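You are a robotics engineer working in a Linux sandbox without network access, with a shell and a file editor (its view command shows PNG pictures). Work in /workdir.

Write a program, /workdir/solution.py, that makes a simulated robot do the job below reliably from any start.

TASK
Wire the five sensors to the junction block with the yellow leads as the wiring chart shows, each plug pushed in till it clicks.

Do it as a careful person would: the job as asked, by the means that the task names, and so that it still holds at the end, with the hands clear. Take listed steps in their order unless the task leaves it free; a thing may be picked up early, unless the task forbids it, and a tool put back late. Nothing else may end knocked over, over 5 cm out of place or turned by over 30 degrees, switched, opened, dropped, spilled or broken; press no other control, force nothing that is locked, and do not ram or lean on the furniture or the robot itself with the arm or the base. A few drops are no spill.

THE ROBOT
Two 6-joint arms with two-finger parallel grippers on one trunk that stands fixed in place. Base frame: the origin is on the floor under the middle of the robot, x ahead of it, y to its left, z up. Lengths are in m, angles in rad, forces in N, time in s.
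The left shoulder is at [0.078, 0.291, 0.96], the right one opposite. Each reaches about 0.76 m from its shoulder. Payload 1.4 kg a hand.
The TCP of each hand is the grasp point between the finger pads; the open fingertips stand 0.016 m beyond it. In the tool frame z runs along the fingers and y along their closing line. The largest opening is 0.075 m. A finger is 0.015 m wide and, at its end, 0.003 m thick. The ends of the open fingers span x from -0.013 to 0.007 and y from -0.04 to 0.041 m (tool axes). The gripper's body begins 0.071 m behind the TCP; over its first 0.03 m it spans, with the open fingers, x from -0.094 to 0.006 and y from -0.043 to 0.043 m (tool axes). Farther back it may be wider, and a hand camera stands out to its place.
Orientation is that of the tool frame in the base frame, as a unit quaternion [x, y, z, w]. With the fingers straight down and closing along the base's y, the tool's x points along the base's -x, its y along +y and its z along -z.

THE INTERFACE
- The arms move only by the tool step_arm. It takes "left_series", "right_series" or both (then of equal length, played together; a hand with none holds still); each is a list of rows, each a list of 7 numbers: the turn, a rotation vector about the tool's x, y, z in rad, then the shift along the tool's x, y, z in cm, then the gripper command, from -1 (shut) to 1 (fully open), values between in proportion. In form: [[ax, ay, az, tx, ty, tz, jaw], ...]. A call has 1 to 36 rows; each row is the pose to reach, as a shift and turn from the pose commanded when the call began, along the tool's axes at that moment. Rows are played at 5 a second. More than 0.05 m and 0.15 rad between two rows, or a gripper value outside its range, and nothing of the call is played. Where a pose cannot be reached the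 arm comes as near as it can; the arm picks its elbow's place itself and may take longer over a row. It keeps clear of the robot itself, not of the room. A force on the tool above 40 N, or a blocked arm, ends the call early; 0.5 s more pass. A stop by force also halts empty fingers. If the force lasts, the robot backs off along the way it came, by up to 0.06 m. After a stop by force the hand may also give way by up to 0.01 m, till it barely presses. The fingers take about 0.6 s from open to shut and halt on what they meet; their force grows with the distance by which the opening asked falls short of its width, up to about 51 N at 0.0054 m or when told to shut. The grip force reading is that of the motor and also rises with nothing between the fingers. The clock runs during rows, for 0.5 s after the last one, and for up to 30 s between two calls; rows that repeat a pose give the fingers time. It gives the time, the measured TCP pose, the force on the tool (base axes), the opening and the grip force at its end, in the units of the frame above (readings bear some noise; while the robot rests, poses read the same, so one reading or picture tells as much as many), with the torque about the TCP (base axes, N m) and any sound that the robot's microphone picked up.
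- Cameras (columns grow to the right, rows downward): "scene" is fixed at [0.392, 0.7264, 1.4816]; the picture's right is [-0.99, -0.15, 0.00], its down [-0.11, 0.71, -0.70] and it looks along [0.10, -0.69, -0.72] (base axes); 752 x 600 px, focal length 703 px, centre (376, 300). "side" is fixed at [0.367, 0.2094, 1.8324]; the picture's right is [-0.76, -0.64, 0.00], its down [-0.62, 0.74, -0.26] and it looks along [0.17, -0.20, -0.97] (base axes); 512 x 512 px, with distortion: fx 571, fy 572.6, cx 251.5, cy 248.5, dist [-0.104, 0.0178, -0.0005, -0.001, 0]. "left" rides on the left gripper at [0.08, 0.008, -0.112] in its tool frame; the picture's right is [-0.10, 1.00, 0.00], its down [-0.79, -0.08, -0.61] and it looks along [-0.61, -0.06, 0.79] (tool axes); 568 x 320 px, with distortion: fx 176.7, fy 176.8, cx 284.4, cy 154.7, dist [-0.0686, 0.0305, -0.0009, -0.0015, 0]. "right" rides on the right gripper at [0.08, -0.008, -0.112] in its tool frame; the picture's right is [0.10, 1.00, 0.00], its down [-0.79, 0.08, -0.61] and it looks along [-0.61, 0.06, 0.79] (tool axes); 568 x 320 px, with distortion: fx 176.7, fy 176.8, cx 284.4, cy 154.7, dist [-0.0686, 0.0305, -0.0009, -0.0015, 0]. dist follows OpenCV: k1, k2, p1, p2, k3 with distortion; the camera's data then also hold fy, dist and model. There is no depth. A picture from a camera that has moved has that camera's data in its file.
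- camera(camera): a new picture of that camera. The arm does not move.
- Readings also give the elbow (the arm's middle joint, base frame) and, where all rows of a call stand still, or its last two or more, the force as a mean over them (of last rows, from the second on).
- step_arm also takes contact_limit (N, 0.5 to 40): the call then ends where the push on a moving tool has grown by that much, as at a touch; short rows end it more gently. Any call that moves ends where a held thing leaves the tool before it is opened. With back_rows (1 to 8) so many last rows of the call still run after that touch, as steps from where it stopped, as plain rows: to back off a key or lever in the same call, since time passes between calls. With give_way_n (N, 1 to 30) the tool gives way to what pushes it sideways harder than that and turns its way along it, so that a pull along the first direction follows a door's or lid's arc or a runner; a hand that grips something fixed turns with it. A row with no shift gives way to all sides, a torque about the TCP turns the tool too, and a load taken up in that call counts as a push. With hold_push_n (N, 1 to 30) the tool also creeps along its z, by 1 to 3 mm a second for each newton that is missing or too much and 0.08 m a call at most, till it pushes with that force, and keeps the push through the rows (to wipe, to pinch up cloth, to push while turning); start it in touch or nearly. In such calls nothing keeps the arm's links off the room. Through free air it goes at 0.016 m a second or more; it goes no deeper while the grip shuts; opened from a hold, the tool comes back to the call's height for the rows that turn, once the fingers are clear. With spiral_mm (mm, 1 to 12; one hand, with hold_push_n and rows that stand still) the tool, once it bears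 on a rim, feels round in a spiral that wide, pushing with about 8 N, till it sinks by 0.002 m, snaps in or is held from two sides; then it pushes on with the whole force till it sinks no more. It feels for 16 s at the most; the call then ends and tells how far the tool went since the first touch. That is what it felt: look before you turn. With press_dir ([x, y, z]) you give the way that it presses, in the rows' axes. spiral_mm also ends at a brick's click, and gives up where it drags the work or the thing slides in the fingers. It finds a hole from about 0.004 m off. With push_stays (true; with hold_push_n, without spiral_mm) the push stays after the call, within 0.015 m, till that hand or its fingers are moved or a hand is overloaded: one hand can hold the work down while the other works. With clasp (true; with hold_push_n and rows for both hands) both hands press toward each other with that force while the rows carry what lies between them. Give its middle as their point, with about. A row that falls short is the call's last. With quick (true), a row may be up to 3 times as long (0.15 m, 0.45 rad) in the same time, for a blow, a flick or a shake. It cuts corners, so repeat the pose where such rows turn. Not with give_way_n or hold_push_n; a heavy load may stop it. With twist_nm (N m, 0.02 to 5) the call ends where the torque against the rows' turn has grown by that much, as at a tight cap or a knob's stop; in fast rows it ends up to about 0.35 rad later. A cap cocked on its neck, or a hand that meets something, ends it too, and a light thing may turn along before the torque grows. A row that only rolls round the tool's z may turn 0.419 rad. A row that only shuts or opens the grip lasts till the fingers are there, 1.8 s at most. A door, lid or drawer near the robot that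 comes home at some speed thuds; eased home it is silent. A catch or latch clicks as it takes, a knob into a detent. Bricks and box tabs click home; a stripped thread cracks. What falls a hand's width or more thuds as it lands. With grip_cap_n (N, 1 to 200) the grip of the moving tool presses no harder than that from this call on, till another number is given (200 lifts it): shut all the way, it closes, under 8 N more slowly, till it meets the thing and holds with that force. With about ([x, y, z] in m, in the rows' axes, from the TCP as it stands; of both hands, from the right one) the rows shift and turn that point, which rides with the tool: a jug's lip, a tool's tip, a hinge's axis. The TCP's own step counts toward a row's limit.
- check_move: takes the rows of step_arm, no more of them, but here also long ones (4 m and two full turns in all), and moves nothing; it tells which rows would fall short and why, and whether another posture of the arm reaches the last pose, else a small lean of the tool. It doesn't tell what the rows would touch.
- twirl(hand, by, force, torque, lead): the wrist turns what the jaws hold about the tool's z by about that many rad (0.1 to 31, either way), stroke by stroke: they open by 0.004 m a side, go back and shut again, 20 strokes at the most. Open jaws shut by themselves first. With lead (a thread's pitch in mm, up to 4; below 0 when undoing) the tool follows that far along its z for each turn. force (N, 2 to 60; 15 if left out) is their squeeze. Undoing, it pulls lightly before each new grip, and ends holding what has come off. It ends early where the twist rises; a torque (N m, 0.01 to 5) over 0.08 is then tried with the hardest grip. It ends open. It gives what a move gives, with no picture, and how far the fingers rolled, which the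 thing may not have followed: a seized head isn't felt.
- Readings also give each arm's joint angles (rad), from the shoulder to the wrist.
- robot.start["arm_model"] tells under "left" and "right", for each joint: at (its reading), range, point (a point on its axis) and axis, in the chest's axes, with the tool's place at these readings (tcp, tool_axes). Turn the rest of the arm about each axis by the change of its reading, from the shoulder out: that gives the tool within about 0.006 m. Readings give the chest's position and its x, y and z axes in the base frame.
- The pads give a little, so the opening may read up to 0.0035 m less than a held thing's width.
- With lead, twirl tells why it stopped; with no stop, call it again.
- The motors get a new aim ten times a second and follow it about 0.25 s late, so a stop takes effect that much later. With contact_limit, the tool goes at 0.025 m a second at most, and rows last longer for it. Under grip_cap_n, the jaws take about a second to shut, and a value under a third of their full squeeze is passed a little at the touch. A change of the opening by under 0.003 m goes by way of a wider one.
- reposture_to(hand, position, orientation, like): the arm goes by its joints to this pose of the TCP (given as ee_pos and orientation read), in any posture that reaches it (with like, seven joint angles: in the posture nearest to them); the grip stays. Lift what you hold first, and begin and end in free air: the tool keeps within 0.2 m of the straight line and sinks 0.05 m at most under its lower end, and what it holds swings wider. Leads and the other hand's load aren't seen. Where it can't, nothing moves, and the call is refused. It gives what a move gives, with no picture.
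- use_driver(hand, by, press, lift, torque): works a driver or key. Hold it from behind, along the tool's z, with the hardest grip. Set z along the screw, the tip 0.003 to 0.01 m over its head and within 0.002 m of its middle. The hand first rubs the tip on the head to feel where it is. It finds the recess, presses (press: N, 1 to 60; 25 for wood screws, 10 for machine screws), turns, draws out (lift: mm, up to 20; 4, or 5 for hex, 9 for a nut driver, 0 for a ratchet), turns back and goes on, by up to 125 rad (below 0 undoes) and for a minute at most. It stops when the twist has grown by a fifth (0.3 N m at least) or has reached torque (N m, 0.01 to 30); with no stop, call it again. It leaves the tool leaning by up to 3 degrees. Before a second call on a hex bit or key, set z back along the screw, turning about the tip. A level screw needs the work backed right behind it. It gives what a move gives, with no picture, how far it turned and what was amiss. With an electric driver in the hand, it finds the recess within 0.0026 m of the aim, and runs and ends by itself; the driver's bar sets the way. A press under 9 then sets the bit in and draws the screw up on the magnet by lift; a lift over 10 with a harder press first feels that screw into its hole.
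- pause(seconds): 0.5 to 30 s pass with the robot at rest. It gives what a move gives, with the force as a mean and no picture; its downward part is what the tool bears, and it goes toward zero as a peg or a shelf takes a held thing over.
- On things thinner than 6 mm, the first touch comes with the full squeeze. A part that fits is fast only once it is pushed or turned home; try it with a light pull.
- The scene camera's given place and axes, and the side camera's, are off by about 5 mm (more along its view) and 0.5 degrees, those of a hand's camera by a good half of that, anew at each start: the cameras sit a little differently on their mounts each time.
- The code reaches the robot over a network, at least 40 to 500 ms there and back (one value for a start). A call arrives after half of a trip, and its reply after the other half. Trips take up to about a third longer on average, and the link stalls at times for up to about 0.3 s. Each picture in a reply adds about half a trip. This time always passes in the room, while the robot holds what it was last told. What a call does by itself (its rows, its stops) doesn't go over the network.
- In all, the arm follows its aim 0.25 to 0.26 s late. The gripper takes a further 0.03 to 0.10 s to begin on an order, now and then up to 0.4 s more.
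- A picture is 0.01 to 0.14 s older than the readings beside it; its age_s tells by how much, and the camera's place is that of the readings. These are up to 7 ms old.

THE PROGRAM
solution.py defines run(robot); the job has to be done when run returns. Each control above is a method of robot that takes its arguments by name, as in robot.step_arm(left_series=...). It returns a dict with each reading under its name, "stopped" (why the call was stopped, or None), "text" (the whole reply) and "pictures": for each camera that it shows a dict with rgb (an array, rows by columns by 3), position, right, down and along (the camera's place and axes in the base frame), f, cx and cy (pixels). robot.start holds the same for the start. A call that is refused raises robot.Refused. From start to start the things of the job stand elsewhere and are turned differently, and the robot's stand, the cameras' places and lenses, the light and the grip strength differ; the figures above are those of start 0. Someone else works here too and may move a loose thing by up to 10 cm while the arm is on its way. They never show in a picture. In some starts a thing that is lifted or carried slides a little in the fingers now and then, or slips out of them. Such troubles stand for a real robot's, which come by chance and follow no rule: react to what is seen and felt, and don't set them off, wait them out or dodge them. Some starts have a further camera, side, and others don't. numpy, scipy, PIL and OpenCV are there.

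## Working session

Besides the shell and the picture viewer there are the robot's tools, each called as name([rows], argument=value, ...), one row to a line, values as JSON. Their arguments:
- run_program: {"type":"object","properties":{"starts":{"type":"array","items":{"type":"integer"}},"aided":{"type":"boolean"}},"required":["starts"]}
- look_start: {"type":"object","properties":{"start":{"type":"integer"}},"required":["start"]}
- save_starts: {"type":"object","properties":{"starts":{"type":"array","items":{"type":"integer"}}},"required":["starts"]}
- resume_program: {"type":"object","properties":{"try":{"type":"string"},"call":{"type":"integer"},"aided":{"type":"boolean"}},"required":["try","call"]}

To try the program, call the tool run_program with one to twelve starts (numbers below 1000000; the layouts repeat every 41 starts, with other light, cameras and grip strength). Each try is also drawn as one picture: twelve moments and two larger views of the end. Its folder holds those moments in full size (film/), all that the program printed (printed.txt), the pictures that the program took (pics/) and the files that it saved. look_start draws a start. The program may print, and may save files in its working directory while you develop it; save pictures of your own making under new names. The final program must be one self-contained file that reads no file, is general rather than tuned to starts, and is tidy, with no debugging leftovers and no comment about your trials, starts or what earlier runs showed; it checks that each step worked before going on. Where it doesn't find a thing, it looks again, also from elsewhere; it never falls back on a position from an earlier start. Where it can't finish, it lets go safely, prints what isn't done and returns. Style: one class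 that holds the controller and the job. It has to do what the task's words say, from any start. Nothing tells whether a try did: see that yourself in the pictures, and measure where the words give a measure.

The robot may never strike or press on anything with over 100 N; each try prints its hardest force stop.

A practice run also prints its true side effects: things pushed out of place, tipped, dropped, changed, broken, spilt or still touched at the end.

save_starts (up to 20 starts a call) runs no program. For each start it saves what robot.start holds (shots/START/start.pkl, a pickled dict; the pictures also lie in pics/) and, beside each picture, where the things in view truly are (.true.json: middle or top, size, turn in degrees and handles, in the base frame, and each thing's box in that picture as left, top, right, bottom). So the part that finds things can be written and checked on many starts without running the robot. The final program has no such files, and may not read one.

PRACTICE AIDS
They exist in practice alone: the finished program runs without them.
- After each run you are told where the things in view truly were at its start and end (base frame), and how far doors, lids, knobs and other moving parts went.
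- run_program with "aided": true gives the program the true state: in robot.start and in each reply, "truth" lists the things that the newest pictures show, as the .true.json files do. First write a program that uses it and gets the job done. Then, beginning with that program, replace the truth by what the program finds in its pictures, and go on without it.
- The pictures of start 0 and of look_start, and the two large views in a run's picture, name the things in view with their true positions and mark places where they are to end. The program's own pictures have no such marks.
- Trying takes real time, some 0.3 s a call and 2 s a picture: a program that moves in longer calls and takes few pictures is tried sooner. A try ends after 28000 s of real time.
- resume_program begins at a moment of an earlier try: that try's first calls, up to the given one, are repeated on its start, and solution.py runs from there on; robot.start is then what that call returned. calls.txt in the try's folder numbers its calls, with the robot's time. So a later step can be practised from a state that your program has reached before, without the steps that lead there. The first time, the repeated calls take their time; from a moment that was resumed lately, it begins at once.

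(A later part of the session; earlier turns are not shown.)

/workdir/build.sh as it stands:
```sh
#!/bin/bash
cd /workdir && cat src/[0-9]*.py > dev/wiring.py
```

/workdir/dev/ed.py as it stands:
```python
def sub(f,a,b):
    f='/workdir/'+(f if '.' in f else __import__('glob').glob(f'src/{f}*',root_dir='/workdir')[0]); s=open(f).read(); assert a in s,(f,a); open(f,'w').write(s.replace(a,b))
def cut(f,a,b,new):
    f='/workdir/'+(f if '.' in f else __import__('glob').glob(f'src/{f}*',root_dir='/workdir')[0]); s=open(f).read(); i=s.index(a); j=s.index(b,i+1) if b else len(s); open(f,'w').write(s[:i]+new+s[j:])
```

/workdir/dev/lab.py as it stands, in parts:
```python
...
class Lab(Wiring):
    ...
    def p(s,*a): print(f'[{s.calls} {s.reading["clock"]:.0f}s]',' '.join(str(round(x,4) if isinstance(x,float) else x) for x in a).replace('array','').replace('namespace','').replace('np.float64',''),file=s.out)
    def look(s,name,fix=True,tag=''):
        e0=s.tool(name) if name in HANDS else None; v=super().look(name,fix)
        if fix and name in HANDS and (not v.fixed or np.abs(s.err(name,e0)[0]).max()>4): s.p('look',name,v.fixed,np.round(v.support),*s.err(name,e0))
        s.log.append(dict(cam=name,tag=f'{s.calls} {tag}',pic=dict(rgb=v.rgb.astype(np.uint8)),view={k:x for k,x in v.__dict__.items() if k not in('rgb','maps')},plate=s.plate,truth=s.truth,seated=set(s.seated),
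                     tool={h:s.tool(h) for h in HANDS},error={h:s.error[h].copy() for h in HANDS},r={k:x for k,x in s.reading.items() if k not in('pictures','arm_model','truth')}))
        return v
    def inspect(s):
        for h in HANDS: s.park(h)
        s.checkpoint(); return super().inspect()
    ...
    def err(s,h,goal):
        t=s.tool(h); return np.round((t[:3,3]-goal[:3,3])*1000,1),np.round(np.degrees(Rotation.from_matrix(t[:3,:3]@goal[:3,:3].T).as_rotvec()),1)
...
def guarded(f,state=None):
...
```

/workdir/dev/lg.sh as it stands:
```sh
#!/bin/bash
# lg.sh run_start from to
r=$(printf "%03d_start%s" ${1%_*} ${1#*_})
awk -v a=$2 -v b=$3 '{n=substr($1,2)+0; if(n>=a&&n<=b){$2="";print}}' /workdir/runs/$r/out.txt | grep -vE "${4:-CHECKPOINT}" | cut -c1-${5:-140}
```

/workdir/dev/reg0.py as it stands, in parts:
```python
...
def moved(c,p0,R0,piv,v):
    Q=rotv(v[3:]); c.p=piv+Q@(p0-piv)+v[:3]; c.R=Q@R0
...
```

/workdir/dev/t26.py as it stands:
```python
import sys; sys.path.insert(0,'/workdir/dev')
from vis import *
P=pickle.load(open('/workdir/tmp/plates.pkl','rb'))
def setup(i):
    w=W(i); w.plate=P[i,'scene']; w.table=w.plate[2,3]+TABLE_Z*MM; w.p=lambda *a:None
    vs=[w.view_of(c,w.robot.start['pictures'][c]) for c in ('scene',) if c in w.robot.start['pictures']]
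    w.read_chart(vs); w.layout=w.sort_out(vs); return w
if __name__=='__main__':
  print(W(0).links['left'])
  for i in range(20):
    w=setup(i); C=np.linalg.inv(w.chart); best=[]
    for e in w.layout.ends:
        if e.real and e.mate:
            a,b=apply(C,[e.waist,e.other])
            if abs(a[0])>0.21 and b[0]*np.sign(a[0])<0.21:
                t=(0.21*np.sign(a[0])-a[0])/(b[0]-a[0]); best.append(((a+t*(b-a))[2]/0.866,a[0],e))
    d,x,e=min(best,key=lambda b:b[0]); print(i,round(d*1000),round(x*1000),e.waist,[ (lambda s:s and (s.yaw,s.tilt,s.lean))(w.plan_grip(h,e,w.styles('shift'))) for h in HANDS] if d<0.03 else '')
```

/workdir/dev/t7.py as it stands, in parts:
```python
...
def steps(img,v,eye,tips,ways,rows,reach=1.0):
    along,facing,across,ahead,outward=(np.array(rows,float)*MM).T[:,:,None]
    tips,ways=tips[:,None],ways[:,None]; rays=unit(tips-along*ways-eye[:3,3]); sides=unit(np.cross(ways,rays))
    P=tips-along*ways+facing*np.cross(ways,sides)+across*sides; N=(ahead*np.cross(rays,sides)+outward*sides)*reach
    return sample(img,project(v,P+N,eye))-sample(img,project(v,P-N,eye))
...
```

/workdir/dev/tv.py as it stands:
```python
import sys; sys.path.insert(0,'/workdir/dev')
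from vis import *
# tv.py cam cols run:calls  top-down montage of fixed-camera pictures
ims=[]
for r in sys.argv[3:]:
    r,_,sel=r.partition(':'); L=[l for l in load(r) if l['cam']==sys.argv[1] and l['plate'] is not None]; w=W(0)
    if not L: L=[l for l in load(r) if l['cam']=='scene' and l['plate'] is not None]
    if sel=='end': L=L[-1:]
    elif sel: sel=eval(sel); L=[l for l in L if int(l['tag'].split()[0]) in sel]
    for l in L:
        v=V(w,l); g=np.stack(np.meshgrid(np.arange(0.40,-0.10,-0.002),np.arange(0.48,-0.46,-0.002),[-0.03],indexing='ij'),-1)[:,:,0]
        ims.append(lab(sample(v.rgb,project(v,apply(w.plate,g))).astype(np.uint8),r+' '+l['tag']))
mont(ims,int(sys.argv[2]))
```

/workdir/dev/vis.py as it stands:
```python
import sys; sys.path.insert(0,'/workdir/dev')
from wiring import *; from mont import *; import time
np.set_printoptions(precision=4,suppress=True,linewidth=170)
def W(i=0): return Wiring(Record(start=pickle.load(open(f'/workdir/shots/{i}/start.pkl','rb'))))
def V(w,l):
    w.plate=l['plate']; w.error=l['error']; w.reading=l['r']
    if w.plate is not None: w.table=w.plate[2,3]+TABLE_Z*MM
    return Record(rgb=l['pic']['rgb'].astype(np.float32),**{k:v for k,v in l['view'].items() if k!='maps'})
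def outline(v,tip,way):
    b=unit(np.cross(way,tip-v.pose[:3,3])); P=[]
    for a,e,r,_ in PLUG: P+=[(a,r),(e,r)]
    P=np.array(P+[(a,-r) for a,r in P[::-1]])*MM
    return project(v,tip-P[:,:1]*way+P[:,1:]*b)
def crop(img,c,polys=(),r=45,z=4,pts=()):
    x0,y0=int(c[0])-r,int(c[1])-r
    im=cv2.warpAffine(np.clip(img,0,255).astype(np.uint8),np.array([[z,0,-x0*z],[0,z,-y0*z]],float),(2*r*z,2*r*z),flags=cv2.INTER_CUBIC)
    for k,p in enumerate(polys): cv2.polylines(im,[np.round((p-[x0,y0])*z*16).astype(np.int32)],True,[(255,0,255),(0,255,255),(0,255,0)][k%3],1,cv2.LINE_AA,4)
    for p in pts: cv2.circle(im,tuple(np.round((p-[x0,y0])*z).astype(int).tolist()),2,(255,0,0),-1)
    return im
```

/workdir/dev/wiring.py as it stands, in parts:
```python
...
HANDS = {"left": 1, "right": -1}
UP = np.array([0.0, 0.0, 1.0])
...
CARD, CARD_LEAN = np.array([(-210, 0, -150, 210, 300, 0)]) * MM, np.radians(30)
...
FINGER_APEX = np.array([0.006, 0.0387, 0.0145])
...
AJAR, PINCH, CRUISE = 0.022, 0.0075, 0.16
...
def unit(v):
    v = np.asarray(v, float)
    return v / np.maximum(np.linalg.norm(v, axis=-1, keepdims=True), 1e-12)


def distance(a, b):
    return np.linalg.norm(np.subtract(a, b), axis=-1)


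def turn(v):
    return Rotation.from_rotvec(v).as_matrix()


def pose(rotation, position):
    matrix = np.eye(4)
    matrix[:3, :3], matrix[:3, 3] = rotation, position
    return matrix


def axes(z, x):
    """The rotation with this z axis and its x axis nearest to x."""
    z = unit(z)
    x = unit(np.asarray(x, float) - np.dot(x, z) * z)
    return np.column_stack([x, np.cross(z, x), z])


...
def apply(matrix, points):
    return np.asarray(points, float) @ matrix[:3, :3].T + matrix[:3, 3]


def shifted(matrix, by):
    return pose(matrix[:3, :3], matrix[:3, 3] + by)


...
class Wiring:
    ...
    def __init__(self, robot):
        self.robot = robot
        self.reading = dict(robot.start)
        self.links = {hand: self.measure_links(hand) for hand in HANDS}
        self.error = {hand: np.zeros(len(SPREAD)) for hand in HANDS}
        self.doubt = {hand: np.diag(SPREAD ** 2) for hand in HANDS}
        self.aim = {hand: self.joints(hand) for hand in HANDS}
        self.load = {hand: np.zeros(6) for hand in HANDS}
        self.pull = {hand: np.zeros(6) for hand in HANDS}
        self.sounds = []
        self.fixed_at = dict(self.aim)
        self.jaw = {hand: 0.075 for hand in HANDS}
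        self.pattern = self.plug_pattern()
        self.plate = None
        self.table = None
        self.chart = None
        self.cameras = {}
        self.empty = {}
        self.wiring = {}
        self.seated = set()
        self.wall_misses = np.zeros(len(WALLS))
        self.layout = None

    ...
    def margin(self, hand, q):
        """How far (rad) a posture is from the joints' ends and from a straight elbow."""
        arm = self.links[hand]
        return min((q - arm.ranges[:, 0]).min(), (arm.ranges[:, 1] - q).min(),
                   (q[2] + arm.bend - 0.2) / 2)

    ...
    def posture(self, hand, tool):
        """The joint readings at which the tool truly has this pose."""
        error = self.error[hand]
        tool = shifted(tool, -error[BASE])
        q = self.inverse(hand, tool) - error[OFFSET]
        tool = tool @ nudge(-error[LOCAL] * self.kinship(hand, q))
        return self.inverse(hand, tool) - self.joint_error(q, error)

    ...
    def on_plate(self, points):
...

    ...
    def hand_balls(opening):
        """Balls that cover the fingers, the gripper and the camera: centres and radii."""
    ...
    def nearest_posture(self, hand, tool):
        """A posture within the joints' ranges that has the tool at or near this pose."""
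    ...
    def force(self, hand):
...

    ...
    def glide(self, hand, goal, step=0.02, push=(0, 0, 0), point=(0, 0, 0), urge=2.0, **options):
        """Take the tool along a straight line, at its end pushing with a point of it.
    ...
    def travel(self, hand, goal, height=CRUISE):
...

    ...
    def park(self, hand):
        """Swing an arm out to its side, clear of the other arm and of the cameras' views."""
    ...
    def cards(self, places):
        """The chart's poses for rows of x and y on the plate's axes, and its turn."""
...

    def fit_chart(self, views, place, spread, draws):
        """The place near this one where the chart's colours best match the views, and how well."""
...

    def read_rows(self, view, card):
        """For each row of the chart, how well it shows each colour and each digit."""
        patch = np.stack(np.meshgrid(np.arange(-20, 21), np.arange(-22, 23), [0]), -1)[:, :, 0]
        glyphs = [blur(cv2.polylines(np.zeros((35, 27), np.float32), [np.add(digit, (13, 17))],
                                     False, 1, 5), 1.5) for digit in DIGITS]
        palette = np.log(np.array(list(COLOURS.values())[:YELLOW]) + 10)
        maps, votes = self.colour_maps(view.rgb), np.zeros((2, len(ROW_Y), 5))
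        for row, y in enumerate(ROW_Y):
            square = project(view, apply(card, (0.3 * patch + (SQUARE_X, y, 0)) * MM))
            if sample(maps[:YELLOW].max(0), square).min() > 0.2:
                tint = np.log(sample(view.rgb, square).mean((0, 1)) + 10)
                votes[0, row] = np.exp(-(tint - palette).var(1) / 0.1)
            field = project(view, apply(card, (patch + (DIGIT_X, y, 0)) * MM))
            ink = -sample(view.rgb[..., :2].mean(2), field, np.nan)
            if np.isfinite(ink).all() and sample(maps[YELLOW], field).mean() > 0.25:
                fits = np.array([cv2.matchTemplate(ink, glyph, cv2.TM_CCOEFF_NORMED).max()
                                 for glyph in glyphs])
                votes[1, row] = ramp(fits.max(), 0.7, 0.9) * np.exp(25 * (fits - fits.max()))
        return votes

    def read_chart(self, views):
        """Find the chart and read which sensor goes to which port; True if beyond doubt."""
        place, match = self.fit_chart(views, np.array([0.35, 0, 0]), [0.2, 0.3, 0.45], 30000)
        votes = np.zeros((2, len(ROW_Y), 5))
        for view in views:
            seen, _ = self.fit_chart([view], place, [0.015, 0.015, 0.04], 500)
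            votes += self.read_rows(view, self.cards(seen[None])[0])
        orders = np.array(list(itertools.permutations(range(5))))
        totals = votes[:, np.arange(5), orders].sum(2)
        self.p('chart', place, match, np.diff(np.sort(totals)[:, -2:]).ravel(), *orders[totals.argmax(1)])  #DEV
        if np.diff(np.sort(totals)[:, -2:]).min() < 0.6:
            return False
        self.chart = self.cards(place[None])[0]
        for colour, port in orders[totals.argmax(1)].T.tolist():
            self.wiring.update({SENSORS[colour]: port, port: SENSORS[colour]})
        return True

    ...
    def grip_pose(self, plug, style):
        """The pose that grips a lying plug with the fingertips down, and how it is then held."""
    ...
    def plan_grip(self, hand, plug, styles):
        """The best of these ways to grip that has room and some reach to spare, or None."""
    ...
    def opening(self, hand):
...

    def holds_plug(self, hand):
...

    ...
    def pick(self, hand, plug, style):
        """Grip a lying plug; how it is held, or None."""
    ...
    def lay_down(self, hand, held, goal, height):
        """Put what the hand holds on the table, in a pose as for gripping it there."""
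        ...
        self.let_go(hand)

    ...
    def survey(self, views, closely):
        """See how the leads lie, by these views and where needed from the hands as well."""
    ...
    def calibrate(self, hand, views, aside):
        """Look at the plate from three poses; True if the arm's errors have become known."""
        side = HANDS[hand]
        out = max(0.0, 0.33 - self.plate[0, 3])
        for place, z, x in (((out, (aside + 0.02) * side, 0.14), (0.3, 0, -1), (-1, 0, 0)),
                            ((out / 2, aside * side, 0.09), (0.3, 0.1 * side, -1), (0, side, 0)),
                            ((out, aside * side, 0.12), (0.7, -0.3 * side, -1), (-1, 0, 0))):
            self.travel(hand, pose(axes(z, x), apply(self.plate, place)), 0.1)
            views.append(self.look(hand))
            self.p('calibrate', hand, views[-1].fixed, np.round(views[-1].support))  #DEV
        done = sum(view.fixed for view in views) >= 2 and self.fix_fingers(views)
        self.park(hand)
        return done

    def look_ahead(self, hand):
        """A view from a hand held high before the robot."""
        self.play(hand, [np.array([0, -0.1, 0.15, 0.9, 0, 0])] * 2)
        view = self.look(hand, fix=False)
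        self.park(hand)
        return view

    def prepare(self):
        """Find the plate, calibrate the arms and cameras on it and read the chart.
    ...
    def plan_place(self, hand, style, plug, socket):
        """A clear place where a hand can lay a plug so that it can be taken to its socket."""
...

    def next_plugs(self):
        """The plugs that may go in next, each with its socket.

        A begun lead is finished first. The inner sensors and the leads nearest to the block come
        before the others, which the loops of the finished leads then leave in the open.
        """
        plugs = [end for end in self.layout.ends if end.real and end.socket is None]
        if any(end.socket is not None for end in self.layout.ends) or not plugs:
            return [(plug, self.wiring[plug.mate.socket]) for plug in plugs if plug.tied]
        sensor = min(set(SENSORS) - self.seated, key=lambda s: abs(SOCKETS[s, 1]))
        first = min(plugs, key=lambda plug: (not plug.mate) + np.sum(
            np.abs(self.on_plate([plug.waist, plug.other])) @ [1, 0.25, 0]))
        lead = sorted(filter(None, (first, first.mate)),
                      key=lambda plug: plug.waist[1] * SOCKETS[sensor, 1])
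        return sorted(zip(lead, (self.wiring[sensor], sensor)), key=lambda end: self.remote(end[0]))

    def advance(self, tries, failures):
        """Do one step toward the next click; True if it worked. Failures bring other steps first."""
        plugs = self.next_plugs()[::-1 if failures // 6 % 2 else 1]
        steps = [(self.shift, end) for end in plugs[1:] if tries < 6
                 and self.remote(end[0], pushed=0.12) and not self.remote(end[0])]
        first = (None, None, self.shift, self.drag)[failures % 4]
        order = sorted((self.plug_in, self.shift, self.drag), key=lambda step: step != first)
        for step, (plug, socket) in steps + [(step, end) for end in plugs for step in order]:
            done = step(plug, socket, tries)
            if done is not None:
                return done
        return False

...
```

run_program(starts=[15,56,97,4,45,60,101], aided=true)

```text
start 15: the program ran to its end; ended at 159 s after 77 calls; force stops 0; side effects: none; picture: runs/031_start15/film.png
truly, at the start (base frame, m): sensor lead middle [0.475, 0.039, 0.744]; sensor plug middle [0.49, 0.315, 0.747], turned -95.0 degrees; sensor plug middle [0.47, -0.237, 0.747], turned -1.0 degrees; sensor lead middle [0.515, 0.101, 0.743]; sensor plug middle [0.471, 0.375, 0.747], turned 9.0 degrees; sensor plug middle [0.559, -0.172, 0.747], turned 10.0 degrees; sensor lead middle [0.493, 0.113, 0.745]; sensor plug middle [0.532, 0.387, 0.747], turned -3.0 degrees; sensor plug middle [0.464, -0.161, 0.747], turned -96.0 degrees; sensor lead middle [0.632, -0.132, 0.743]; sensor plug middle [0.635, 0.144, 0.747], turned -5.0 degrees; sensor plug middle [0.633, -0.409, 0.747], turned -7.0 degrees; sensor lead middle [0.674, -0.059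, 0.745]; sensor plug middle [0.731, 0.211, 0.747], turned -7.0 degrees; sensor plug middle [0.605, -0.327, 0.747], turned -108.0 degrees
truly, at the end (base frame, m): sensor lead middle [0.475, 0.04, 0.744]; sensor plug middle [0.489, 0.315, 0.747], turned -19.0 degrees; sensor plug middle [0.47, -0.237, 0.747], turned 134.0 degrees; sensor lead middle [0.515, 0.101, 0.743]; sensor plug middle [0.471, 0.375, 0.747], turned 7.0 degrees; sensor plug middle [0.559, -0.172, 0.747], turned 10.0 degrees; sensor lead middle [0.493, 0.113, 0.746]; sensor plug middle [0.532, 0.387, 0.747], turned 0.0 degrees; sensor plug middle [0.464, -0.161, 0.747], turned -97.0 degrees; sensor lead middle [0.598, -0.135, 0.743]; sensor plug middle [0.575, 0.138, 0.747], turned -8.0 degrees; sensor plug middle [0.633, -0.409, 0.747], turned 5.0 degrees; sensor lead middle [0.582, -0.084, 0.751]; sensor plug middle [0.474, 0.121, 0.753], turned -100.0 degrees; sensor plug middle [0.622, -0.349, 0.747], turned -7.0 degrees; pump cover middle [0.1, 0.815, 0.747], turned -5.0 degrees

start 56: the program ran to its end; ended at 117 s after 48 calls; force stops 0; side effects: none; picture: runs/031_start56/film.png
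truly, at the start (base frame, m): sensor lead middle [0.475, 0.039, 0.744]; sensor plug middle [0.49, 0.315, 0.747], turned -95.0 degrees; sensor plug middle [0.469, -0.237, 0.747], turned -1.0 degrees; sensor lead middle [0.515, 0.101, 0.743]; sensor plug middle [0.471, 0.374, 0.747], turned 9.0 degrees; sensor plug middle [0.559, -0.172, 0.747], turned 10.0 degrees; sensor lead middle [0.493, 0.113, 0.745]; sensor plug middle [0.532, 0.387, 0.747], turned -3.0 degrees; sensor plug middle [0.464, -0.161, 0.747], turned -96.0 degrees; sensor lead middle [0.632, -0.133, 0.743]; sensor plug middle [0.635, 0.144, 0.747], turned -5.0 degrees; sensor plug middle [0.633, -0.409, 0.747], turned -7.0 degrees; sensor lead middle [0.674, -0.059, 0.745]; sensor plug middle [0.731, 0.211, 0.747], turned -7.0 degrees; sensor plug middle [0.605, -0.328, 0.747], turned -108.0 degrees; foot bush middle [0.397, -0.558, 0.755], turned 180.0 degrees
truly, at the end (base frame, m): sensor lead middle [0.475, 0.039, 0.744]; sensor plug middle [0.49, 0.315, 0.747], turned -95.0 degrees; sensor plug middle [0.469, -0.237, 0.747], turned -1.0 degrees; sensor lead middle [0.515, 0.101, 0.743]; sensor plug middle [0.471, 0.374, 0.747], turned 9.0 degrees; sensor plug middle [0.559, -0.172, 0.747], turned 10.0 degrees; sensor lead middle [0.493, 0.113, 0.745]; sensor plug middle [0.532, 0.387, 0.747], turned -3.0 degrees; sensor plug middle [0.464, -0.161, 0.747], turned -96.0 degrees; sensor lead middle [0.632, -0.133, 0.743]; sensor plug middle [0.635, 0.144, 0.747], turned -5.0 degrees; sensor plug middle [0.633, -0.409, 0.747], turned -3.0 degrees; sensor lead middle [0.676, -0.054, 0.745]; sensor plug middle [0.749, 0.211, 0.747], turned -15.0 degrees; sensor plug middle [0.608, -0.321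, 0.747], turned -103.0 degrees
Traceback (most recent call last):
  File "/workdir/dev/lab.py", line 99, in run
    try: f(w)
         ~^^^
  File "solution.py", line 47, in job
    plug,style,held=grab(w,hand,plug.waist)
                    ~~~~^^^^^^^^^^^^^^^^^^^
  File "solution.py", line 40, in grab
    held=w.pick(hand,plug,style)
  File "/workdir/dev/wiring.py", line 1124, in pick
    if self.approach(hand, plug, style, self.fit_plug) is None:
       ~~~~~~~~~~~~~^^^^^^^^^^^^^^^^^^^^^^^^^^^^^^^^^^
  File "/workdir/dev/wiring.py", line 1106, in approach
    self.jaw[hand] = (AJAR + 0.016 * abs(np.sin(style.yaw))) / abs(np.cos(style.yaw))
                                                ^^^^^^^^^
AttributeError: 'NoneType' object has no attribute 'yaw'

start 97: the program ran to its end; ended at 229 s after 95 calls; force stops 0; side effects: none; picture: runs/031_start97/film.png
truly, at the start (base frame, m): sensor lead middle [0.475, 0.039, 0.744]; sensor plug middle [0.49, 0.315, 0.747], turned -95.0 degrees; sensor plug middle [0.469, -0.237, 0.747], turned -1.0 degrees; sensor lead middle [0.515, 0.101, 0.743]; sensor plug middle [0.471, 0.374, 0.747], turned 9.0 degrees; sensor plug middle [0.559, -0.172, 0.747], turned 10.0 degrees; sensor lead middle [0.493, 0.113, 0.745]; sensor plug middle [0.532, 0.387, 0.747], turned -3.0 degrees; sensor plug middle [0.464, -0.161, 0.747], turned -96.0 degrees; sensor lead middle [0.632, -0.133, 0.743]; sensor plug middle [0.635, 0.144, 0.747], turned -5.0 degrees; sensor plug middle [0.633, -0.409, 0.747], turned -7.0 degrees; sensor lead middle [0.674, -0.059, 0.745]; sensor plug middle [0.731, 0.211, 0.747], turned -7.0 degrees; sensor plug middle [0.605, -0.328, 0.747], turned -108.0 degrees
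truly, at the end (base frame, m): sensor lead middle [0.475, 0.039, 0.744]; sensor plug middle [0.49, 0.315, 0.747], turned -95.0 degrees; sensor plug middle [0.469, -0.237, 0.747], turned -1.0 degrees; sensor lead middle [0.515, 0.101, 0.743]; sensor plug middle [0.471, 0.374, 0.747], turned 9.0 degrees; sensor plug middle [0.559, -0.172, 0.747], turned 10.0 degrees; sensor lead middle [0.493, 0.113, 0.745]; sensor plug middle [0.532, 0.387, 0.747], turned -3.0 degrees; sensor plug middle [0.464, -0.161, 0.747], turned -96.0 degrees; sensor lead middle [0.622, -0.133, 0.743]; sensor plug middle [0.578, 0.138, 0.747], turned 21.0 degrees; sensor plug middle [0.633, -0.409, 0.747], turned -1.0 degrees; sensor lead middle [0.551, 0.017, 0.751]; sensor plug middle [0.418, 0.213, 0.79], turned -141.0 degrees; sensor plug middle [0.62, -0.242, 0.747], turned 10.0 degrees

start 4: the program ran to its end; ended at 193 s after 81 calls; force stops 0; side effects: none; picture: runs/031_start4/film.png
truly, at the start (base frame, m): sensor lead middle [0.488, 0.157, 0.743]; sensor plug middle [0.494, 0.43, 0.747], turned 6.0 degrees; sensor plug middle [0.486, -0.115, 0.747], turned 19.0 degrees; sensor lead middle [0.51, -0.017, 0.744]; sensor plug middle [0.463, 0.255, 0.747], turned -82.0 degrees; sensor plug middle [0.547, -0.291, 0.747], turned 8.0 degrees; sensor lead middle [0.581, 0.063, 0.743]; sensor plug middle [0.584, 0.341, 0.747], turned 0.0 degrees; sensor plug middle [0.578, -0.214, 0.747], turned 0.0 degrees; sensor lead middle [0.609, 0.152, 0.743]; sensor plug middle [0.623, 0.429, 0.747], turned -2.0 degrees; sensor plug middle [0.594, -0.124, 0.747], turned -3.0 degrees; sensor lead middle [0.676, 0.181, 0.745]; sensor plug middle [0.649, 0.457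, 0.747], turned 6.0 degrees; sensor plug middle [0.699, -0.093, 0.747], turned -179.0 degrees; foot bush middle [0.397, -0.458, 0.755], turned 180.0 degrees
truly, at the end (base frame, m): sensor lead middle [0.488, 0.157, 0.743]; sensor plug middle [0.494, 0.43, 0.747], turned 6.0 degrees; sensor plug middle [0.486, -0.115, 0.747], turned 19.0 degrees; sensor lead middle [0.51, -0.017, 0.744]; sensor plug middle [0.463, 0.255, 0.747], turned -82.0 degrees; sensor plug middle [0.547, -0.291, 0.747], turned 8.0 degrees; sensor lead middle [0.581, 0.063, 0.743]; sensor plug middle [0.584, 0.341, 0.747], turned 0.0 degrees; sensor plug middle [0.578, -0.214, 0.747], turned 0.0 degrees; sensor lead middle [0.609, 0.152, 0.743]; sensor plug middle [0.623, 0.429, 0.747], turned -2.0 degrees; sensor plug middle [0.594, -0.124, 0.747], turned -3.0 degrees; sensor lead middle [0.676, 0.177, 0.744]; sensor plug middle [0.656, 0.451, 0.747], turned 7.0 degrees; sensor plug middle [0.721, -0.091, 0.747], turned -178.0 degrees; wiring chart middle [0.791, 0.218, 0.873], turned -91.0 degrees
Traceback (most recent call last):
  File "/workdir/dev/lab.py", line 99, in run
    try: f(w)
         ~^^^
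  File "solution.py", line 47, in job
    plug,style,held=grab(w,hand,plug.waist)
    ^^^^^^^^^^^^^^^
TypeError: cannot unpack non-iterable NoneType object

start 45: the program ran to its end; ended at 215 s after 97 calls; force stops 0; side effects: none; picture: runs/031_start45/film.png
truly, at the start (base frame, m): sensor lead middle [0.488, 0.157, 0.743]; sensor plug middle [0.494, 0.43, 0.747], turned 6.0 degrees; sensor plug middle [0.486, -0.115, 0.747], turned 19.0 degrees; sensor lead middle [0.51, -0.017, 0.744]; sensor plug middle [0.463, 0.255, 0.747], turned -82.0 degrees; sensor plug middle [0.547, -0.291, 0.747], turned 8.0 degrees; sensor lead middle [0.581, 0.063, 0.743]; sensor plug middle [0.584, 0.341, 0.747], turned 0.0 degrees; sensor plug middle [0.578, -0.214, 0.747], turned 0.0 degrees; sensor lead middle [0.609, 0.152, 0.743]; sensor plug middle [0.623, 0.429, 0.747], turned -2.0 degrees; sensor plug middle [0.594, -0.124, 0.747], turned -3.0 degrees; sensor lead middle [0.676, 0.181, 0.745]; sensor plug middle [0.649, 0.457, 0.747], turned 6.0 degrees; sensor plug middle [0.699, -0.093, 0.747], turned -179.0 degrees; foot bush middle [0.397, -0.458, 0.755], turned 180.0 degrees
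truly, at the end (base frame, m): sensor lead middle [0.488, 0.157, 0.743]; sensor plug middle [0.494, 0.43, 0.747], turned 6.0 degrees; sensor plug middle [0.486, -0.115, 0.747], turned 19.0 degrees; sensor lead middle [0.51, -0.017, 0.744]; sensor plug middle [0.463, 0.255, 0.747], turned -76.0 degrees; sensor plug middle [0.547, -0.291, 0.747], turned 12.0 degrees; sensor lead middle [0.581, 0.063, 0.743]; sensor plug middle [0.584, 0.341, 0.747], turned -3.0 degrees; sensor plug middle [0.578, -0.214, 0.747], turned -3.0 degrees; sensor lead middle [0.605, 0.153, 0.743]; sensor plug middle [0.623, 0.429, 0.747], turned 10.0 degrees; sensor plug middle [0.594, -0.124, 0.747], turned 7.0 degrees; sensor lead middle [0.625, 0.193, 0.747]; sensor plug middle [0.664, 0.46, 0.747], turned -175.0 degrees; sensor plug middle [0.52, -0.012, 0.751], turned -86.0 degrees; foot bush middle [0.397, -0.503, 0.755], turned 180.0 degrees

start 60: the program ran to its end; ended at 189 s after 82 calls; force stops 0; side effects: none; picture: runs/031_start60/film.png
truly, at the start (base frame, m): sensor lead middle [0.392, -0.011, 0.745]; sensor plug middle [0.375, 0.264, 0.747], turned -177.0 degrees; sensor plug middle [0.393, -0.288, 0.747], turned -3.0 degrees; sensor lead middle [0.401, 0.063, 0.745]; sensor plug middle [0.396, 0.34, 0.747], turned -175.0 degrees; sensor plug middle [0.383, -0.213, 0.747], turned -13.0 degrees; sensor lead middle [0.466, 0.097, 0.743]; sensor plug middle [0.436, 0.372, 0.747], turned 7.0 degrees; sensor plug middle [0.496, -0.179, 0.747], turned 7.0 degrees; sensor lead middle [0.424, -0.032, 0.743]; sensor plug middle [0.41, 0.245, 0.747], turned 6.0 degrees; sensor plug middle [0.438, -0.309, 0.747], turned 4.0 degrees; sensor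 lead middle [0.594, 0.073, 0.744]; sensor plug middle [0.642, 0.346, 0.747], turned -12.0 degrees; sensor plug middle [0.547, -0.2, 0.747], turned 171.0 degrees; foot bush middle [0.297, -0.558, 0.755], turned 180.0 degrees
truly, at the end (base frame, m): sensor lead middle [0.392, -0.011, 0.745]; sensor plug middle [0.375, 0.264, 0.747], turned -177.0 degrees; sensor plug middle [0.393, -0.288, 0.747], turned -3.0 degrees; sensor lead middle [0.401, 0.063, 0.745]; sensor plug middle [0.396, 0.34, 0.747], turned -175.0 degrees; sensor plug middle [0.383, -0.213, 0.747], turned -13.0 degrees; sensor lead middle [0.466, 0.097, 0.743]; sensor plug middle [0.436, 0.372, 0.747], turned 7.0 degrees; sensor plug middle [0.496, -0.179, 0.747], turned 7.0 degrees; sensor lead middle [0.424, -0.032, 0.743]; sensor plug middle [0.41, 0.245, 0.747], turned 34.0 degrees; sensor plug middle [0.438, -0.309, 0.747], turned 4.0 degrees; sensor lead middle [0.511, 0.059, 0.746]; sensor plug middle [0.379, 0.238, 0.755], turned 74.0 degrees; sensor plug middle [0.547, -0.205, 0.747], turned 13.0 degrees; foot bush middle [0.297, -0.558, 0.755], turned 180.0 degrees

start 101: the program ran to its end; ended at 208 s after 92 calls; force stops 0; side effects: none; picture: runs/031_start101/film.png
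truly, at the start (base frame, m): sensor lead middle [0.392, -0.011, 0.745]; sensor plug middle [0.375, 0.264, 0.747], turned -177.0 degrees; sensor plug middle [0.393, -0.288, 0.747], turned -3.0 degrees; sensor lead middle [0.401, 0.063, 0.745]; sensor plug middle [0.396, 0.34, 0.747], turned -175.0 degrees; sensor plug middle [0.383, -0.213, 0.747], turned -13.0 degrees; sensor lead middle [0.466, 0.097, 0.743]; sensor plug middle [0.436, 0.372, 0.747], turned 7.0 degrees; sensor plug middle [0.496, -0.179, 0.747], turned 7.0 degrees; sensor lead middle [0.424, -0.032, 0.743]; sensor plug middle [0.41, 0.245, 0.747], turned 6.0 degrees; sensor plug middle [0.438, -0.309, 0.747], turned 4.0 degrees; sensor lead middle [0.594, 0.073, 0.744]; sensor plug middle [0.642, 0.346, 0.747], turned -12.0 degrees; sensor plug middle [0.547, -0.2, 0.747], turned 171.0 degrees; wiring chart middle [0.678, 0.006, 0.873], turned -92.0 degrees
truly, at the end (base frame, m): sensor lead middle [0.392, -0.011, 0.745]; sensor plug middle [0.375, 0.264, 0.747], turned -177.0 degrees; sensor plug middle [0.393, -0.288, 0.747], turned -3.0 degrees; sensor lead middle [0.401, 0.063, 0.745]; sensor plug middle [0.396, 0.34, 0.747], turned -175.0 degrees; sensor plug middle [0.383, -0.213, 0.747], turned -13.0 degrees; sensor lead middle [0.464, 0.097, 0.743]; sensor plug middle [0.422, 0.371, 0.747], turned 19.0 degrees; sensor plug middle [0.496, -0.179, 0.747], turned 11.0 degrees; sensor lead middle [0.424, -0.032, 0.743]; sensor plug middle [0.41, 0.245, 0.747], turned 6.0 degrees; sensor plug middle [0.438, -0.309, 0.747], turned 4.0 degrees; sensor lead middle [0.494, 0.21, 0.746]; sensor plug middle [0.421, 0.439, 0.75], turned 20.0 degrees; sensor plug middle [0.507, -0.05, 0.747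], turned 17.0 degrees; foot bush middle [0.297, -0.558, 0.755], turned 180.0 degrees
```

```bash
cd /workdir; for s in 15 97 45 60 101; do echo == $s; dev/lg.sh 31_$s 24 200 "CHECKPOINT|look|fit|landed|gentle|calib|survey|grab|high| at " 110; done; for s in 56 4; do echo == $s; dev/lg.sh 31_$s 24 50 "CHECKPOINT|look|calib|survey" 110; done; python dev/tv.py scene 3 31_15:end 31_97:end 31_45:end 31_60:end 31_101:end
```

```text
== 15
[26  chart [-1. 1. 7.] 0.75
[37  shut 0.0122 35.4 [ 7.4 -3.3 7.9] [-0.2 -2.4 -0.2]
[46  chart [-13. 5. 43.] 0.75
[54  shut 0.0125 36.7 [-0.1 1.3 2. ] [ 0.3 -0.1 0.4]
[57  chart [-13. 7. 39.] 0.8
[57  block ((0.15700000000000025), 0, (0.7000000000000002), (1.57, 0))
[58  >> step_arm right hand out of reach, approached as far as the arm can: row 26 (row 26: the arm would meet
[60  >> step_arm right hand out of reach, approached as far as the arm can: row 4 (row 4: the arm would meet t
[63  pull 0.01 [ 4.4 0.3 -3.1] [ 4. -1.5 -0.9] 0.0125 [-19. 4. 65.] 0.81
[65  pull 0.03 [ 5.5 -3.4 -0.1] [-3.7 0.7 0.3] 0.0125 [-28. 1. 115.] 0.83
[67  pull 0.05 [ 5.3 -0.8 -3.8] [ 7.6 -2.6 -0.4] 0.0125 [-44. 1. 177.] 0.77
[69  pull 0.07 [ 4. -0.7 -0.7] [ 5.6 -2. -1.3] 0.0125 [-65. 3. 252.] 0.68
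== 97
[26  chart [-0. 1. 0.] 0.8
[31  chart [0. 1. 4.] 0.8
[42  shut 0.0118 50.8 [ 6.8 -2.9 6.7] [-0.3 -2.1 -0.1]
[51  chart [-9. 5. 29.] 0.8
[66  shut 0.0121 57.7 [1.9 0. 2.6] [ 0. -0.3 -0.1]
[69  chart [-10. 6. 26.] 0.85
[69  block ((0.15700000000000025), 0, (0.7000000000000002), (1.57, 0))
[73  pull 0.01 [12.9 -4. -2.2] [ 3.8 -1.9 -1.1] 0.0121 [-6. 11. 7.] 0.8
[75  pull 0.03 [22.5 -6.2 1.7] [ 6.7 -1.9 -2. ] 0.0121 [-10. 21. 21.] 0.77
[77  pull 0.05 [27.1 -7.1 3. ] [10.3 -4.5 -2.6] 0.0121 [-15. 37. 47.] 0.74
[79  pull 0.07 [32.5 -5.7 3.3] [ 9.6 -2.7 -3.3] 0.0121 [-19. 51. 74.] 0.73
[81  pull 0.09 [38. -6.7 3.7] [10.4 -2.2 -4.3] 0.0121 [-21. 60. 100.] 0.72
[83  pull 0.11 [47.8 -6.7 -7.6] [ 2.2 -3. -3.5] 0.0121 [-19. 64. 111.] 0.73
[85  pull 0.13 [ 9.7 -3.5 -2.7] [ 3.7 -1. -0.7] 0.0121 [ 1. 58. 142.] 0.76
[87  pull 0.15 [-3.9 1.3 0.2] [ 4. -0.8 -1.3] 0.0121 [ 1. 58. 141.] 0.76
== 45
[24  chart [ 2. -4. -9.] 0.77
[35  shut 0.008 0.1 [0.9 3.2 1.5] [ 1.1 -0.6 0.6]
[40  chart [ 2. -5. -8.] 0.77
[55  shut 0.0118 29.5 [4.6 1. 1.1] [ 0.5 -0.9 -0.2]
[63  chart [ -7. -7. -42.] 0.77
[74  shut 0.013 33.0 [3. 0.7 1.6] [ 0.3 -0.5 0.1]
[77  chart [ -8. -12. -42.] 0.77
[77  block ((2.220446049250313e-16), 0, (0.7000000000000002), (0, 0))
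[78  >> step_arm left hand out of reach, approached as far as the arm can: row 24 (row 24: the arm would meet 
[80  >> step_arm left hand out of reach, approached as far as the arm can: row 13 (row 13: the arm would meet 
[83  pull 0.01 [ 4.7 -2.4 1.1] [-5.5 -1.7 0.1] 0.013 [-14. -8. -71.] 0.78
[85  pull 0.03 [ 2.9 -2.1 2.1] [ 0.9 -0.5 0.1] 0.013 [ -26. -2. -127.] 0.79
[86  >> step_arm right hand out of reach, approached as far as the arm can: row 1 (row 1: the arm would meet t
[88  pull 0.05 [19.8 -1.6 -9.1] [ 3.3 0.7 -0.1] 0.013 [ -27. -2. -133.] 0.79
[90  pull 0.07 [ 2.2 -0.7 -4.6] [ 4.8 3.2 -1.3] 0.013 [ -47. 2. -219.] 0.8
== 60
[26  chart [ 0. -1. -9.] 0.73
[40  shut 0.0129 34.6 [ 1.2 -0.3 4.3] [ 0.2 -0.3 -0.1]
[49  chart [-8. 6. 30.] 0.73
[57  shut 0.0129 35.1 [-1.1 -0.7 1.3] [-0.1 0.2 0.3]
[60  chart [-3. -0. 25.] 0.58
[60  block ((0.2569999999999999), 0, (0.6000000000000001), (-1.57, 0))
[62  >> step_arm right hand out of reach, approached as far as the arm can: row 9 (row 9: the arm would meet t
[64  >> step_arm right hand out of reach, approached as far as the arm can: row 9 (row 9: the arm would meet t
[67  pull 0.01 [ 0.7 -0.2 -2.1] [ 0.7 -0.9 -0.9] 0.0125 [ 94. -93. -31.] 0.36
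[69  pull 0.03 [ 2.5 0. -3.4] [ 5.2 0.9 -1.6] 0.0125 [ 84. -96. 22.] 0.36
[71  pull 0.05 [ 3.7 0.7 -0.8] [ 5.1 0.2 -2.9] 0.0125 [ 71. -98. 86.] 0.33
[73  pull 0.07 [ 3.6 0.4 -1.9] [ 3.4 0.1 -1.6] 0.0125 [ 59. -100. 147.] 0.32
== 101
[26  chart [0. 0. 0.] 0.77
[38  shut 0.0129 55.3 [4.7 0.6 7.8] [-0. -0.8 0.3]
[47  chart [-4. 4. 58.] 0.77
[58  shut 0.0125 46.4 [0.8 0.1 2.9] [ 0. -0.2 0.1]
[61  chart [11. 21. 72.] 0.83
[61  block ((0.4569999999999999), 0, (0.4000000000000001), (-1.57, 0))
[63  >> step_arm right hand out of reach, approached as far as the arm can: row 6 (row 6: the arm would meet t
[66  >> step_arm stopped in row 1 (right hand): the arm was blocked (hand on the other arm); the commanded pos
[69  pull 0.01 [22.6 28.1 -8.7] [-2. -2.7 -0.3] 0.0125 [ 2. 47. 72.] 0.8
[71  pull 0.03 [ 16.1 20.6 -12.5] [ 2.4 0.3 -2. ] 0.0125 [ -7. 57. 103.] 0.81
[73  pull 0.05 [ 14.2 24.6 -14.1] [ 3. -0.4 -2.5] 0.0125 [-23. 70. 131.] 0.83
[75  pull 0.07 [ 16.4 21.4 -14.8] [ 2.4 0.6 -0.8] 0.0125 [-34. 84. 140.] 0.76
[77  pull 0.09 [ 17.3 21.1 -12. ] [ 4.6 -0.6 -3.2] 0.0125 [-35. 113. 132.] 0.69
[79  pull 0.11 [ 23.3 19.7 -10.2] [-0.8 -0.9 -1.6] 0.0125 [-78. 85. 75.] 0.61
[81  pull 0.13 [ 29.2 18. -11.6] [-0.4 -0.2 -0.2] 0.0125 [-76. 103. 79.] 0.58
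[83  pull 0.15 [ 26.8 17.2 -17.9] [ 5.2 -0.2 -2.5] 0.0125 [-124. 72. 66.] 0.49
== 56
[26  chart [-1. -0. 3.] 0.78
[26  grab [0.7352 0.2035 0.7534] ((0.75), -0.8, (-0.38))
[28  pick fit [ 0.3222 0.2118 -0.0255] [0.1276 0.9918 0. ] 0.7265
[30  pick fit [ 0.3261 0.2038 -0.0255] [0.1668 0.986 0. ] 0.6627
[32  high [5.6 0. 9.9] [-0.3 -1.5 -0.1]
[35  landed [ 4.5 -1.7 8.7] [-0.3 -1.5 -0.2] [-7.6 1.1 2.6]
[36  gentle 0.0146 [ 6.1 -2.2 6.1] [-0.2 -1.7 -0.3]
[37  shut 0.0107 33.7 [ 9.7 -2.3 7.3] [-0.4 -2.8 -0.4]
[43  chart [ 2. 4. -11.] 0.78
[43  grab [0.7524 0.2039 0.7534] ((1.0), -0.8, (-0.38))
[45  pick fit [ 0.342 0.2129 -0.0255] [0.1362 0.9907 0. ] 0.7458
[48  chart [ 2. 4. -11.] 0.78
[48  grab [0.7598 0.1993 0.7534] None
[48  Traceback (most recent call last):
== 4
[24  chart [ 2. 3. -8.] 0.78
[24  grab [ 0.6986 -0.0889 0.7483] ((-0.25), -0.8, (0.38))
[26  pick fit [ 0.2901 -0.1642 -0.0255] [-0.0083 -1. 0. ] 0.6116
[28  pick fit [ 0.2902 -0.1569 -0.0255] [-0.0134 -0.9999 0. ] 0.4727
[30  high [2.9 0.9 4.6] [ 0.2 -0.8 -0.1]
[33  landed [1.7 0.5 2.8] [ 0.5 -0.2 -0.3] [-6. -3.2 5.4]
[34  gentle 0.007 [1.4 2. 2.8] [ 0.6 -0.4 -0.2]
[35  shut 0.0068 2.9 [1.5 2. 2.9] [ 0.6 -0.4 -0.2]
[40  chart [ 2. 3. -4.] 0.78
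[40  grab [ 0.6994 -0.0888 0.7483] ((-0.25), -0.8, (0.38))
[42  pick fit [ 0.291 -0.1672 -0.0255] [-0.0909 -0.9959 0. ] 0.6055
[44  pick fit [ 0.2922 -0.1593 -0.0255] [-0.0727 -0.9974 0. ] 0.4611
[46  high [3.8 1.4 5.7] [ 0.3 -0.8 -0. ]
[49  landed [2.7 0.7 3.8] [ 0.1 -0.7 0.1] [-6. -1.6 2.4]
[50  gentle 0.0075 [5.4 2.9 4.5] [ 0.5 -1.6 0.4]
```

```bash
cd /workdir && python - <<'E'
import sys; sys.path.insert(0,'dev')
from ed import *
sub('00','        self.chart = None\n','        self.chart = None\n        self.chart_home = None\n        self.snag = 0\n')
sub('35','''        self.chart = self.cards(place[None])[0]
        for colour''','''        self.chart, self.chart_home = self.cards(place[None])[0], place
        for colour''')
sub('35','''    def read_rows''','''    def follow_chart(self, views):
        """Find the chart again, in case it has moved."""
        for spread, draws in (([0.02, 0.02, 0.08], 500), ([0.2, 0.2, 0.8], 30000)) if views else ():
            place, match = self.fit_chart(views, self.chart_home, spread, draws)
            self.p('follow', np.round(1000 * (place - self.chart_home)), round(match, 2))  #DEV
            if match > 0.55:
                self.chart = self.cards(place[None])[0]
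                return

    def read_rows''')
sub('70','''    def next_plugs''','''    def corner(self, side, chart=None):
        """The chart's left (-1) or right (1) front corner, and the level ways out from it."""
        chart = self.chart if chart is None else chart
        return Record(place=apply(chart, [side * CARD[0, 3], 0, 0]), aside=side * chart[:3, 0],
                      ahead=unit(chart[:3, 2] * [1, 1, 0]))

    def snagged(self, plug):
        """The side on which a plug's cable runs into the chart's foot, or nearly so; else 0."""
        near, far = apply(np.linalg.inv(self.chart), [plug.waist, plug.other])
        side = np.sign(near[0])
        if plug.tied or not side * far[0] < CARD[0, 3] < side * near[0]:
            return 0
        return side * (np.interp(CARD[0, 3], (side * far[0], side * near[0]),
                                 (far[2], near[2])) < 0.014)

    def plan_stop(self, hand, corner):
        """The pose in which shut fingers touch the chart by its corner, or None."""
        spot = corner.place - 0.02 * corner.aside - 0.007 * corner.ahead + 0.013 * UP
        out = unit((spot - self.links[hand].foot) * [1, 1, 0])
        for pitch, roll in itertools.product((0.7, 0.6, 0.5, 0.4, 0.9), (0, 1, -1, 1.57, -1.57)):
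            fingers = out * np.cos(pitch) - UP * np.sin(pitch)
            rotation = turn(roll * fingers) @ axes(fingers, -out)
            tool = pose(rotation, spot - rotation @ (FINGER_APEX * [1, 0, 1]))
            front = max(-apply(np.linalg.inv(self.chart), spot)[2], 0) + 0.03
            if (self.margin(hand, self.posture(hand, tool)) > 0.05
                    and self.room(hand, shifted(tool, front * self.chart[:3, 2])) > 0.003):
                return tool
        return None

    def plan_pull(self, hand, held, ends, stop):
        """How to turn a hand that takes a plug from one end of a line to the other, past a stop."""
        centres, radii = self.hand_balls(AJAR)
        way, options = unit((ends[1] - ends[0]) * [1, 1, 0]), []
        for yaw, lean, tilt in itertools.product(np.linspace(-0.8, 0.8, 5), np.linspace(-0.6, 0.6, 5),
                                                 (0, -0.3, -0.6)):
            heading = turn(yaw * UP) @ way
            rotation = turn(lean * heading) @ axes(heading * np.sin(tilt) - UP * np.cos(tilt), heading)
            tools = [pose(rotation, end - rotation @ held.pinch) for end in ends]
            apart = (distance(apply(tools[0], centres)[:, None], apply(stop, centres))
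                     - radii - radii[:, None]).min()
            room = min(apart - 0.04, *(self.room(hand, tool) - 0.005 for tool in tools))
            options.append((2 * abs(yaw) + abs(lean) - tilt - 100 * min(room, 0), tools))
        self.p('plan pull', round(min(o[0] for o in options), 2))  #DEV
        return min(options, key=lambda option: option[0])[1]

    def draw_out(self, hand, other, held, length):
        """Draw a held plug's cable round the chart's corner; True once it is clear of the chart.

        If a short pull moves the chart, the other hand's fingertips stop it.
        """
        corner = self.corner(self.snag)
        before, way = corner.place, unit(corner.ahead + 0.45 * corner.aside + 0.6 * UP)
        for forward in np.arange(0.03, 0.14, 0.02):
            corner.place = before + (forward - 0.02) * corner.ahead
            stop = self.plan_stop(other, corner)
            if stop is not None:
                break
        ends = before + forward * corner.ahead + np.outer([length, length + 0.15], way)
        first, last = self.plan_pull(hand, held, ends, self.tool(other) if stop is None else stop)
        self.glide(hand, first, 0.008)
        self.follow_chart([self.look(name) for name in self.cameras])
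        corner = self.corner(self.snag)
        stop = self.plan_stop(other, corner)
        self.p('test pull', forward, distance(corner.place, before), stop is not None)  #DEV
        if distance(corner.place, before) < 0.01 or stop is None:
            return distance(corner.place, before) < 0.01 and self.holds_plug(hand)
        self.jaw[other], beside = 0, shifted(stop, 0.04 * corner.ahead - 0.15 * corner.aside)
        if (self.travel(other, beside) and self.glide(other, shifted(stop, 0.025 * corner.ahead))
                and self.glide(other, stop, 0.005)):
            self.glide(hand, last, 0.004)
        clear = distance(self.tool(hand)[:3, 3], last[:3, 3]) < 0.02 and self.holds_plug(hand)
        self.p('drawn', clear, self.err(hand, last)[0], self.force(hand), self.opening(hand)); self.look('scene', tag='drawn')  #DEV
        if not clear:
            self.glide(hand, first, 0.008)
        self.glide(other, beside)
        self.park(other)
        self.follow_chart([self.look(name) for name in self.cameras])
        return clear

    def free(self, plug, socket, tries):
        """Free a lead from the chart's foot. None if there is no way to, else whether it got on."""
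        hand, other = sorted(HANDS, key=lambda hand: HANDS[hand] * self.snag)
        styles = [style for style in self.styles("shift", tries) if abs(style.yaw) < 1.5]
        style = self.plan_grip(hand, plug, styles)
        self.p('FREE', self.on_plate(plug.waist), hand, style)  #DEV
        held = style and self.pick(hand, plug, style)
        if not held:
            return style and False
        length, place = distance(self.corner(self.snag).place, plug.waist), None
        if (style.cost < 0.7 or tries > 3) and self.draw_out(hand, other, held, length):
            self.snag, place = 0, self.plan_place(hand, style, plug, socket)
        if not place:
            corner = self.corner(-HANDS[hand])
            way = unit(corner.ahead + max(1, 12 * length) * corner.aside)
            place = Record(waist=corner.place + (length + 0.01) * way + 0.0025 * UP, way=way)
            place.goal = self.grip_pose(place, self.plan_grip(hand, place, styles) or style)[0]
        self.lay_down(hand, held, place.goal, -0.01)
        plug.waist, plug.checked = place.waist, False
        return True

    def next_plugs''')
sub('70','''        first = (None, None, self.shift''','''        self.snag = self.snag or max((self.snagged(plug) for plug, _ in plugs), key=abs, default=0)
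        if self.snag and len(plugs) == 2 and tries < 10:
            steps.insert(0, (self.free, min(plugs, key=lambda end: self.snag * end[0].waist[1])))
        first = (None, None, self.shift''')
sub('70','''        done = sum(view.fixed''','''        self.stretch(hand)
        done = sum(view.fixed''')
sub('70','''    def look_ahead''','''    def stretch(self, hand):
        """Look at the plate's far end, which shows how the arm sags at full stretch."""
        foot = self.links[hand].foot
        out = unit((apply(self.plate, [0, -0.3 * HANDS[hand], 0]) - foot) * [1, 1, 0])
        place = (foot + 0.68 * out) * [1, 1, 0] + (self.plate[2, 3] + 0.08) * UP
        self.travel(hand, pose(axes(0.5 * out - UP, -out), place), 0.1)
        self.look(hand)
        self.p('stretch', hand, self.log[-1]['view']['fixed'], np.round(self.log[-1]['view']['support']))  #DEV

    def look_ahead''')
E
./build.sh; cat > dev/exp_free2.py <<'E'
import sys; sys.path.insert(0,'/workdir/dev')
from lab import *
def job(w):
    w.prepare(); w.survey(w.inspect(),False)
    plug=next(e for e in w.layout.ends if e.real and w.snagged(e)); w.snag=w.snagged(plug)
    for t in range(6):
        w.free(plug,1,t); vs=w.inspect(); w.follow_chart(vs)
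        if not w.snag: break
        w.survey(vs,False); plug=min((e for e in w.layout.ends if e.real),key=lambda e:distance(e.waist,plug.waist))
run=guarded(job)
E
cat > /tmp/t.py <<'E'
import sys; sys.path.insert(0,'/workdir/dev')
from t26 import *
for i in (4,15,19,17,10):
    w=setup(i); print(i,[int(w.snagged(e)) for e in w.layout.ends if e.real])
    for h in HANDS:
        foot=w.links[h].foot; out = unit((apply(w.plate, [0, -0.3 * HANDS[h], 0]) - foot) * [1, 1, 0]); place = (foot + 0.68 * out) * [1, 1, 0] + (w.plate[2, 3] + 0.08) * UP
        q=w.nearest_posture(h,pose(axes(0.5 * out - UP, -out), place)); T=w.tool(h,q); print('  ',h,q,w.on_plate(T[:3,3]),round(w.room(h,T),3))
    for e in w.layout.ends:
        if e.real and w.snagged(e):
            s=w.plan_grip('right' if w.snagged(e)>0 else 'left',e,w.styles('shift')); h='right' if w.snagged(e)>0 else 'left'
            if s: print('   grip q',w.posture(h,w.grip_pose(e,s)[0]))
E
python /tmp/t.py
```

```text
4 [1, 0, 0, 0, 0, 0, 0, 0, 0]
   left [-0.9678  1.1437 -0.9776  0.9411  0.     -0.    ] [-0.0252 -0.2631  0.08  ] 0.008
   right [ 1.0965  1.1441 -0.978   0.9411  0.     -0.    ] [-0.0877  0.1308  0.08  ] 0.008
   grip q [ 0.2335  1.3779 -0.9078  0.3896  0.5471 -1.0512]
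15 [0, 0, 0, 0, 0, 0, 0, -1, 0]
   left [-1.0444  1.1905 -1.0049  0.9215  0.     -0.    ] [-0.0627 -0.1932  0.08  ] 0.006
   right [ 1.0223  1.19   -1.0038  0.9209  0.     -0.    ] [-0.0534  0.2118  0.08  ] 0.006
   grip q [-0.0594  1.4822 -1.0555  0.4243 -0.5346  1.0344]
19 [0, 0, 0, 0, -1, 0, 0, 0, 0, 0]
   left [-1.1699  1.1512 -1.0186  0.9746 -0.      0.    ] [-0.0319 -0.224   0.08  ] 0.006
   right [ 1.1609  1.1504 -1.0169  0.9736  0.     -0.    ] [-0.0255  0.2419  0.08  ] 0.006
   grip q [ 0.0109  1.2042 -0.7395  0.8503 -0.0468  1.7477]
17 [0, 0, 0, 1, 0, 0, 0, 0, 0, 0]
   left [-1.1866  1.1403 -0.9553  0.9222 -0.      0.    ] [ 0.0099 -0.3247  0.08  ] 0.009
   right [ 1.281   1.141  -0.9567  0.9228 -0.      0.    ] [-0.0397  0.169   0.08  ] 0.009
   grip q [ 0.1351  1.2913 -0.8957  1.1752  0.     -1.6225]
10 [0, 0, 0, 0, 0, 0, 0, 0, 0, 0]
   left [-0.9538  1.1448 -0.9781  0.9404 -0.     -0.    ] [-0.0608 -0.213   0.08  ] 0.008
   right [ 1.0203  1.145  -0.9783  0.9405 -0.      0.    ] [-0.0906  0.1546  0.08  ] 0.008
```

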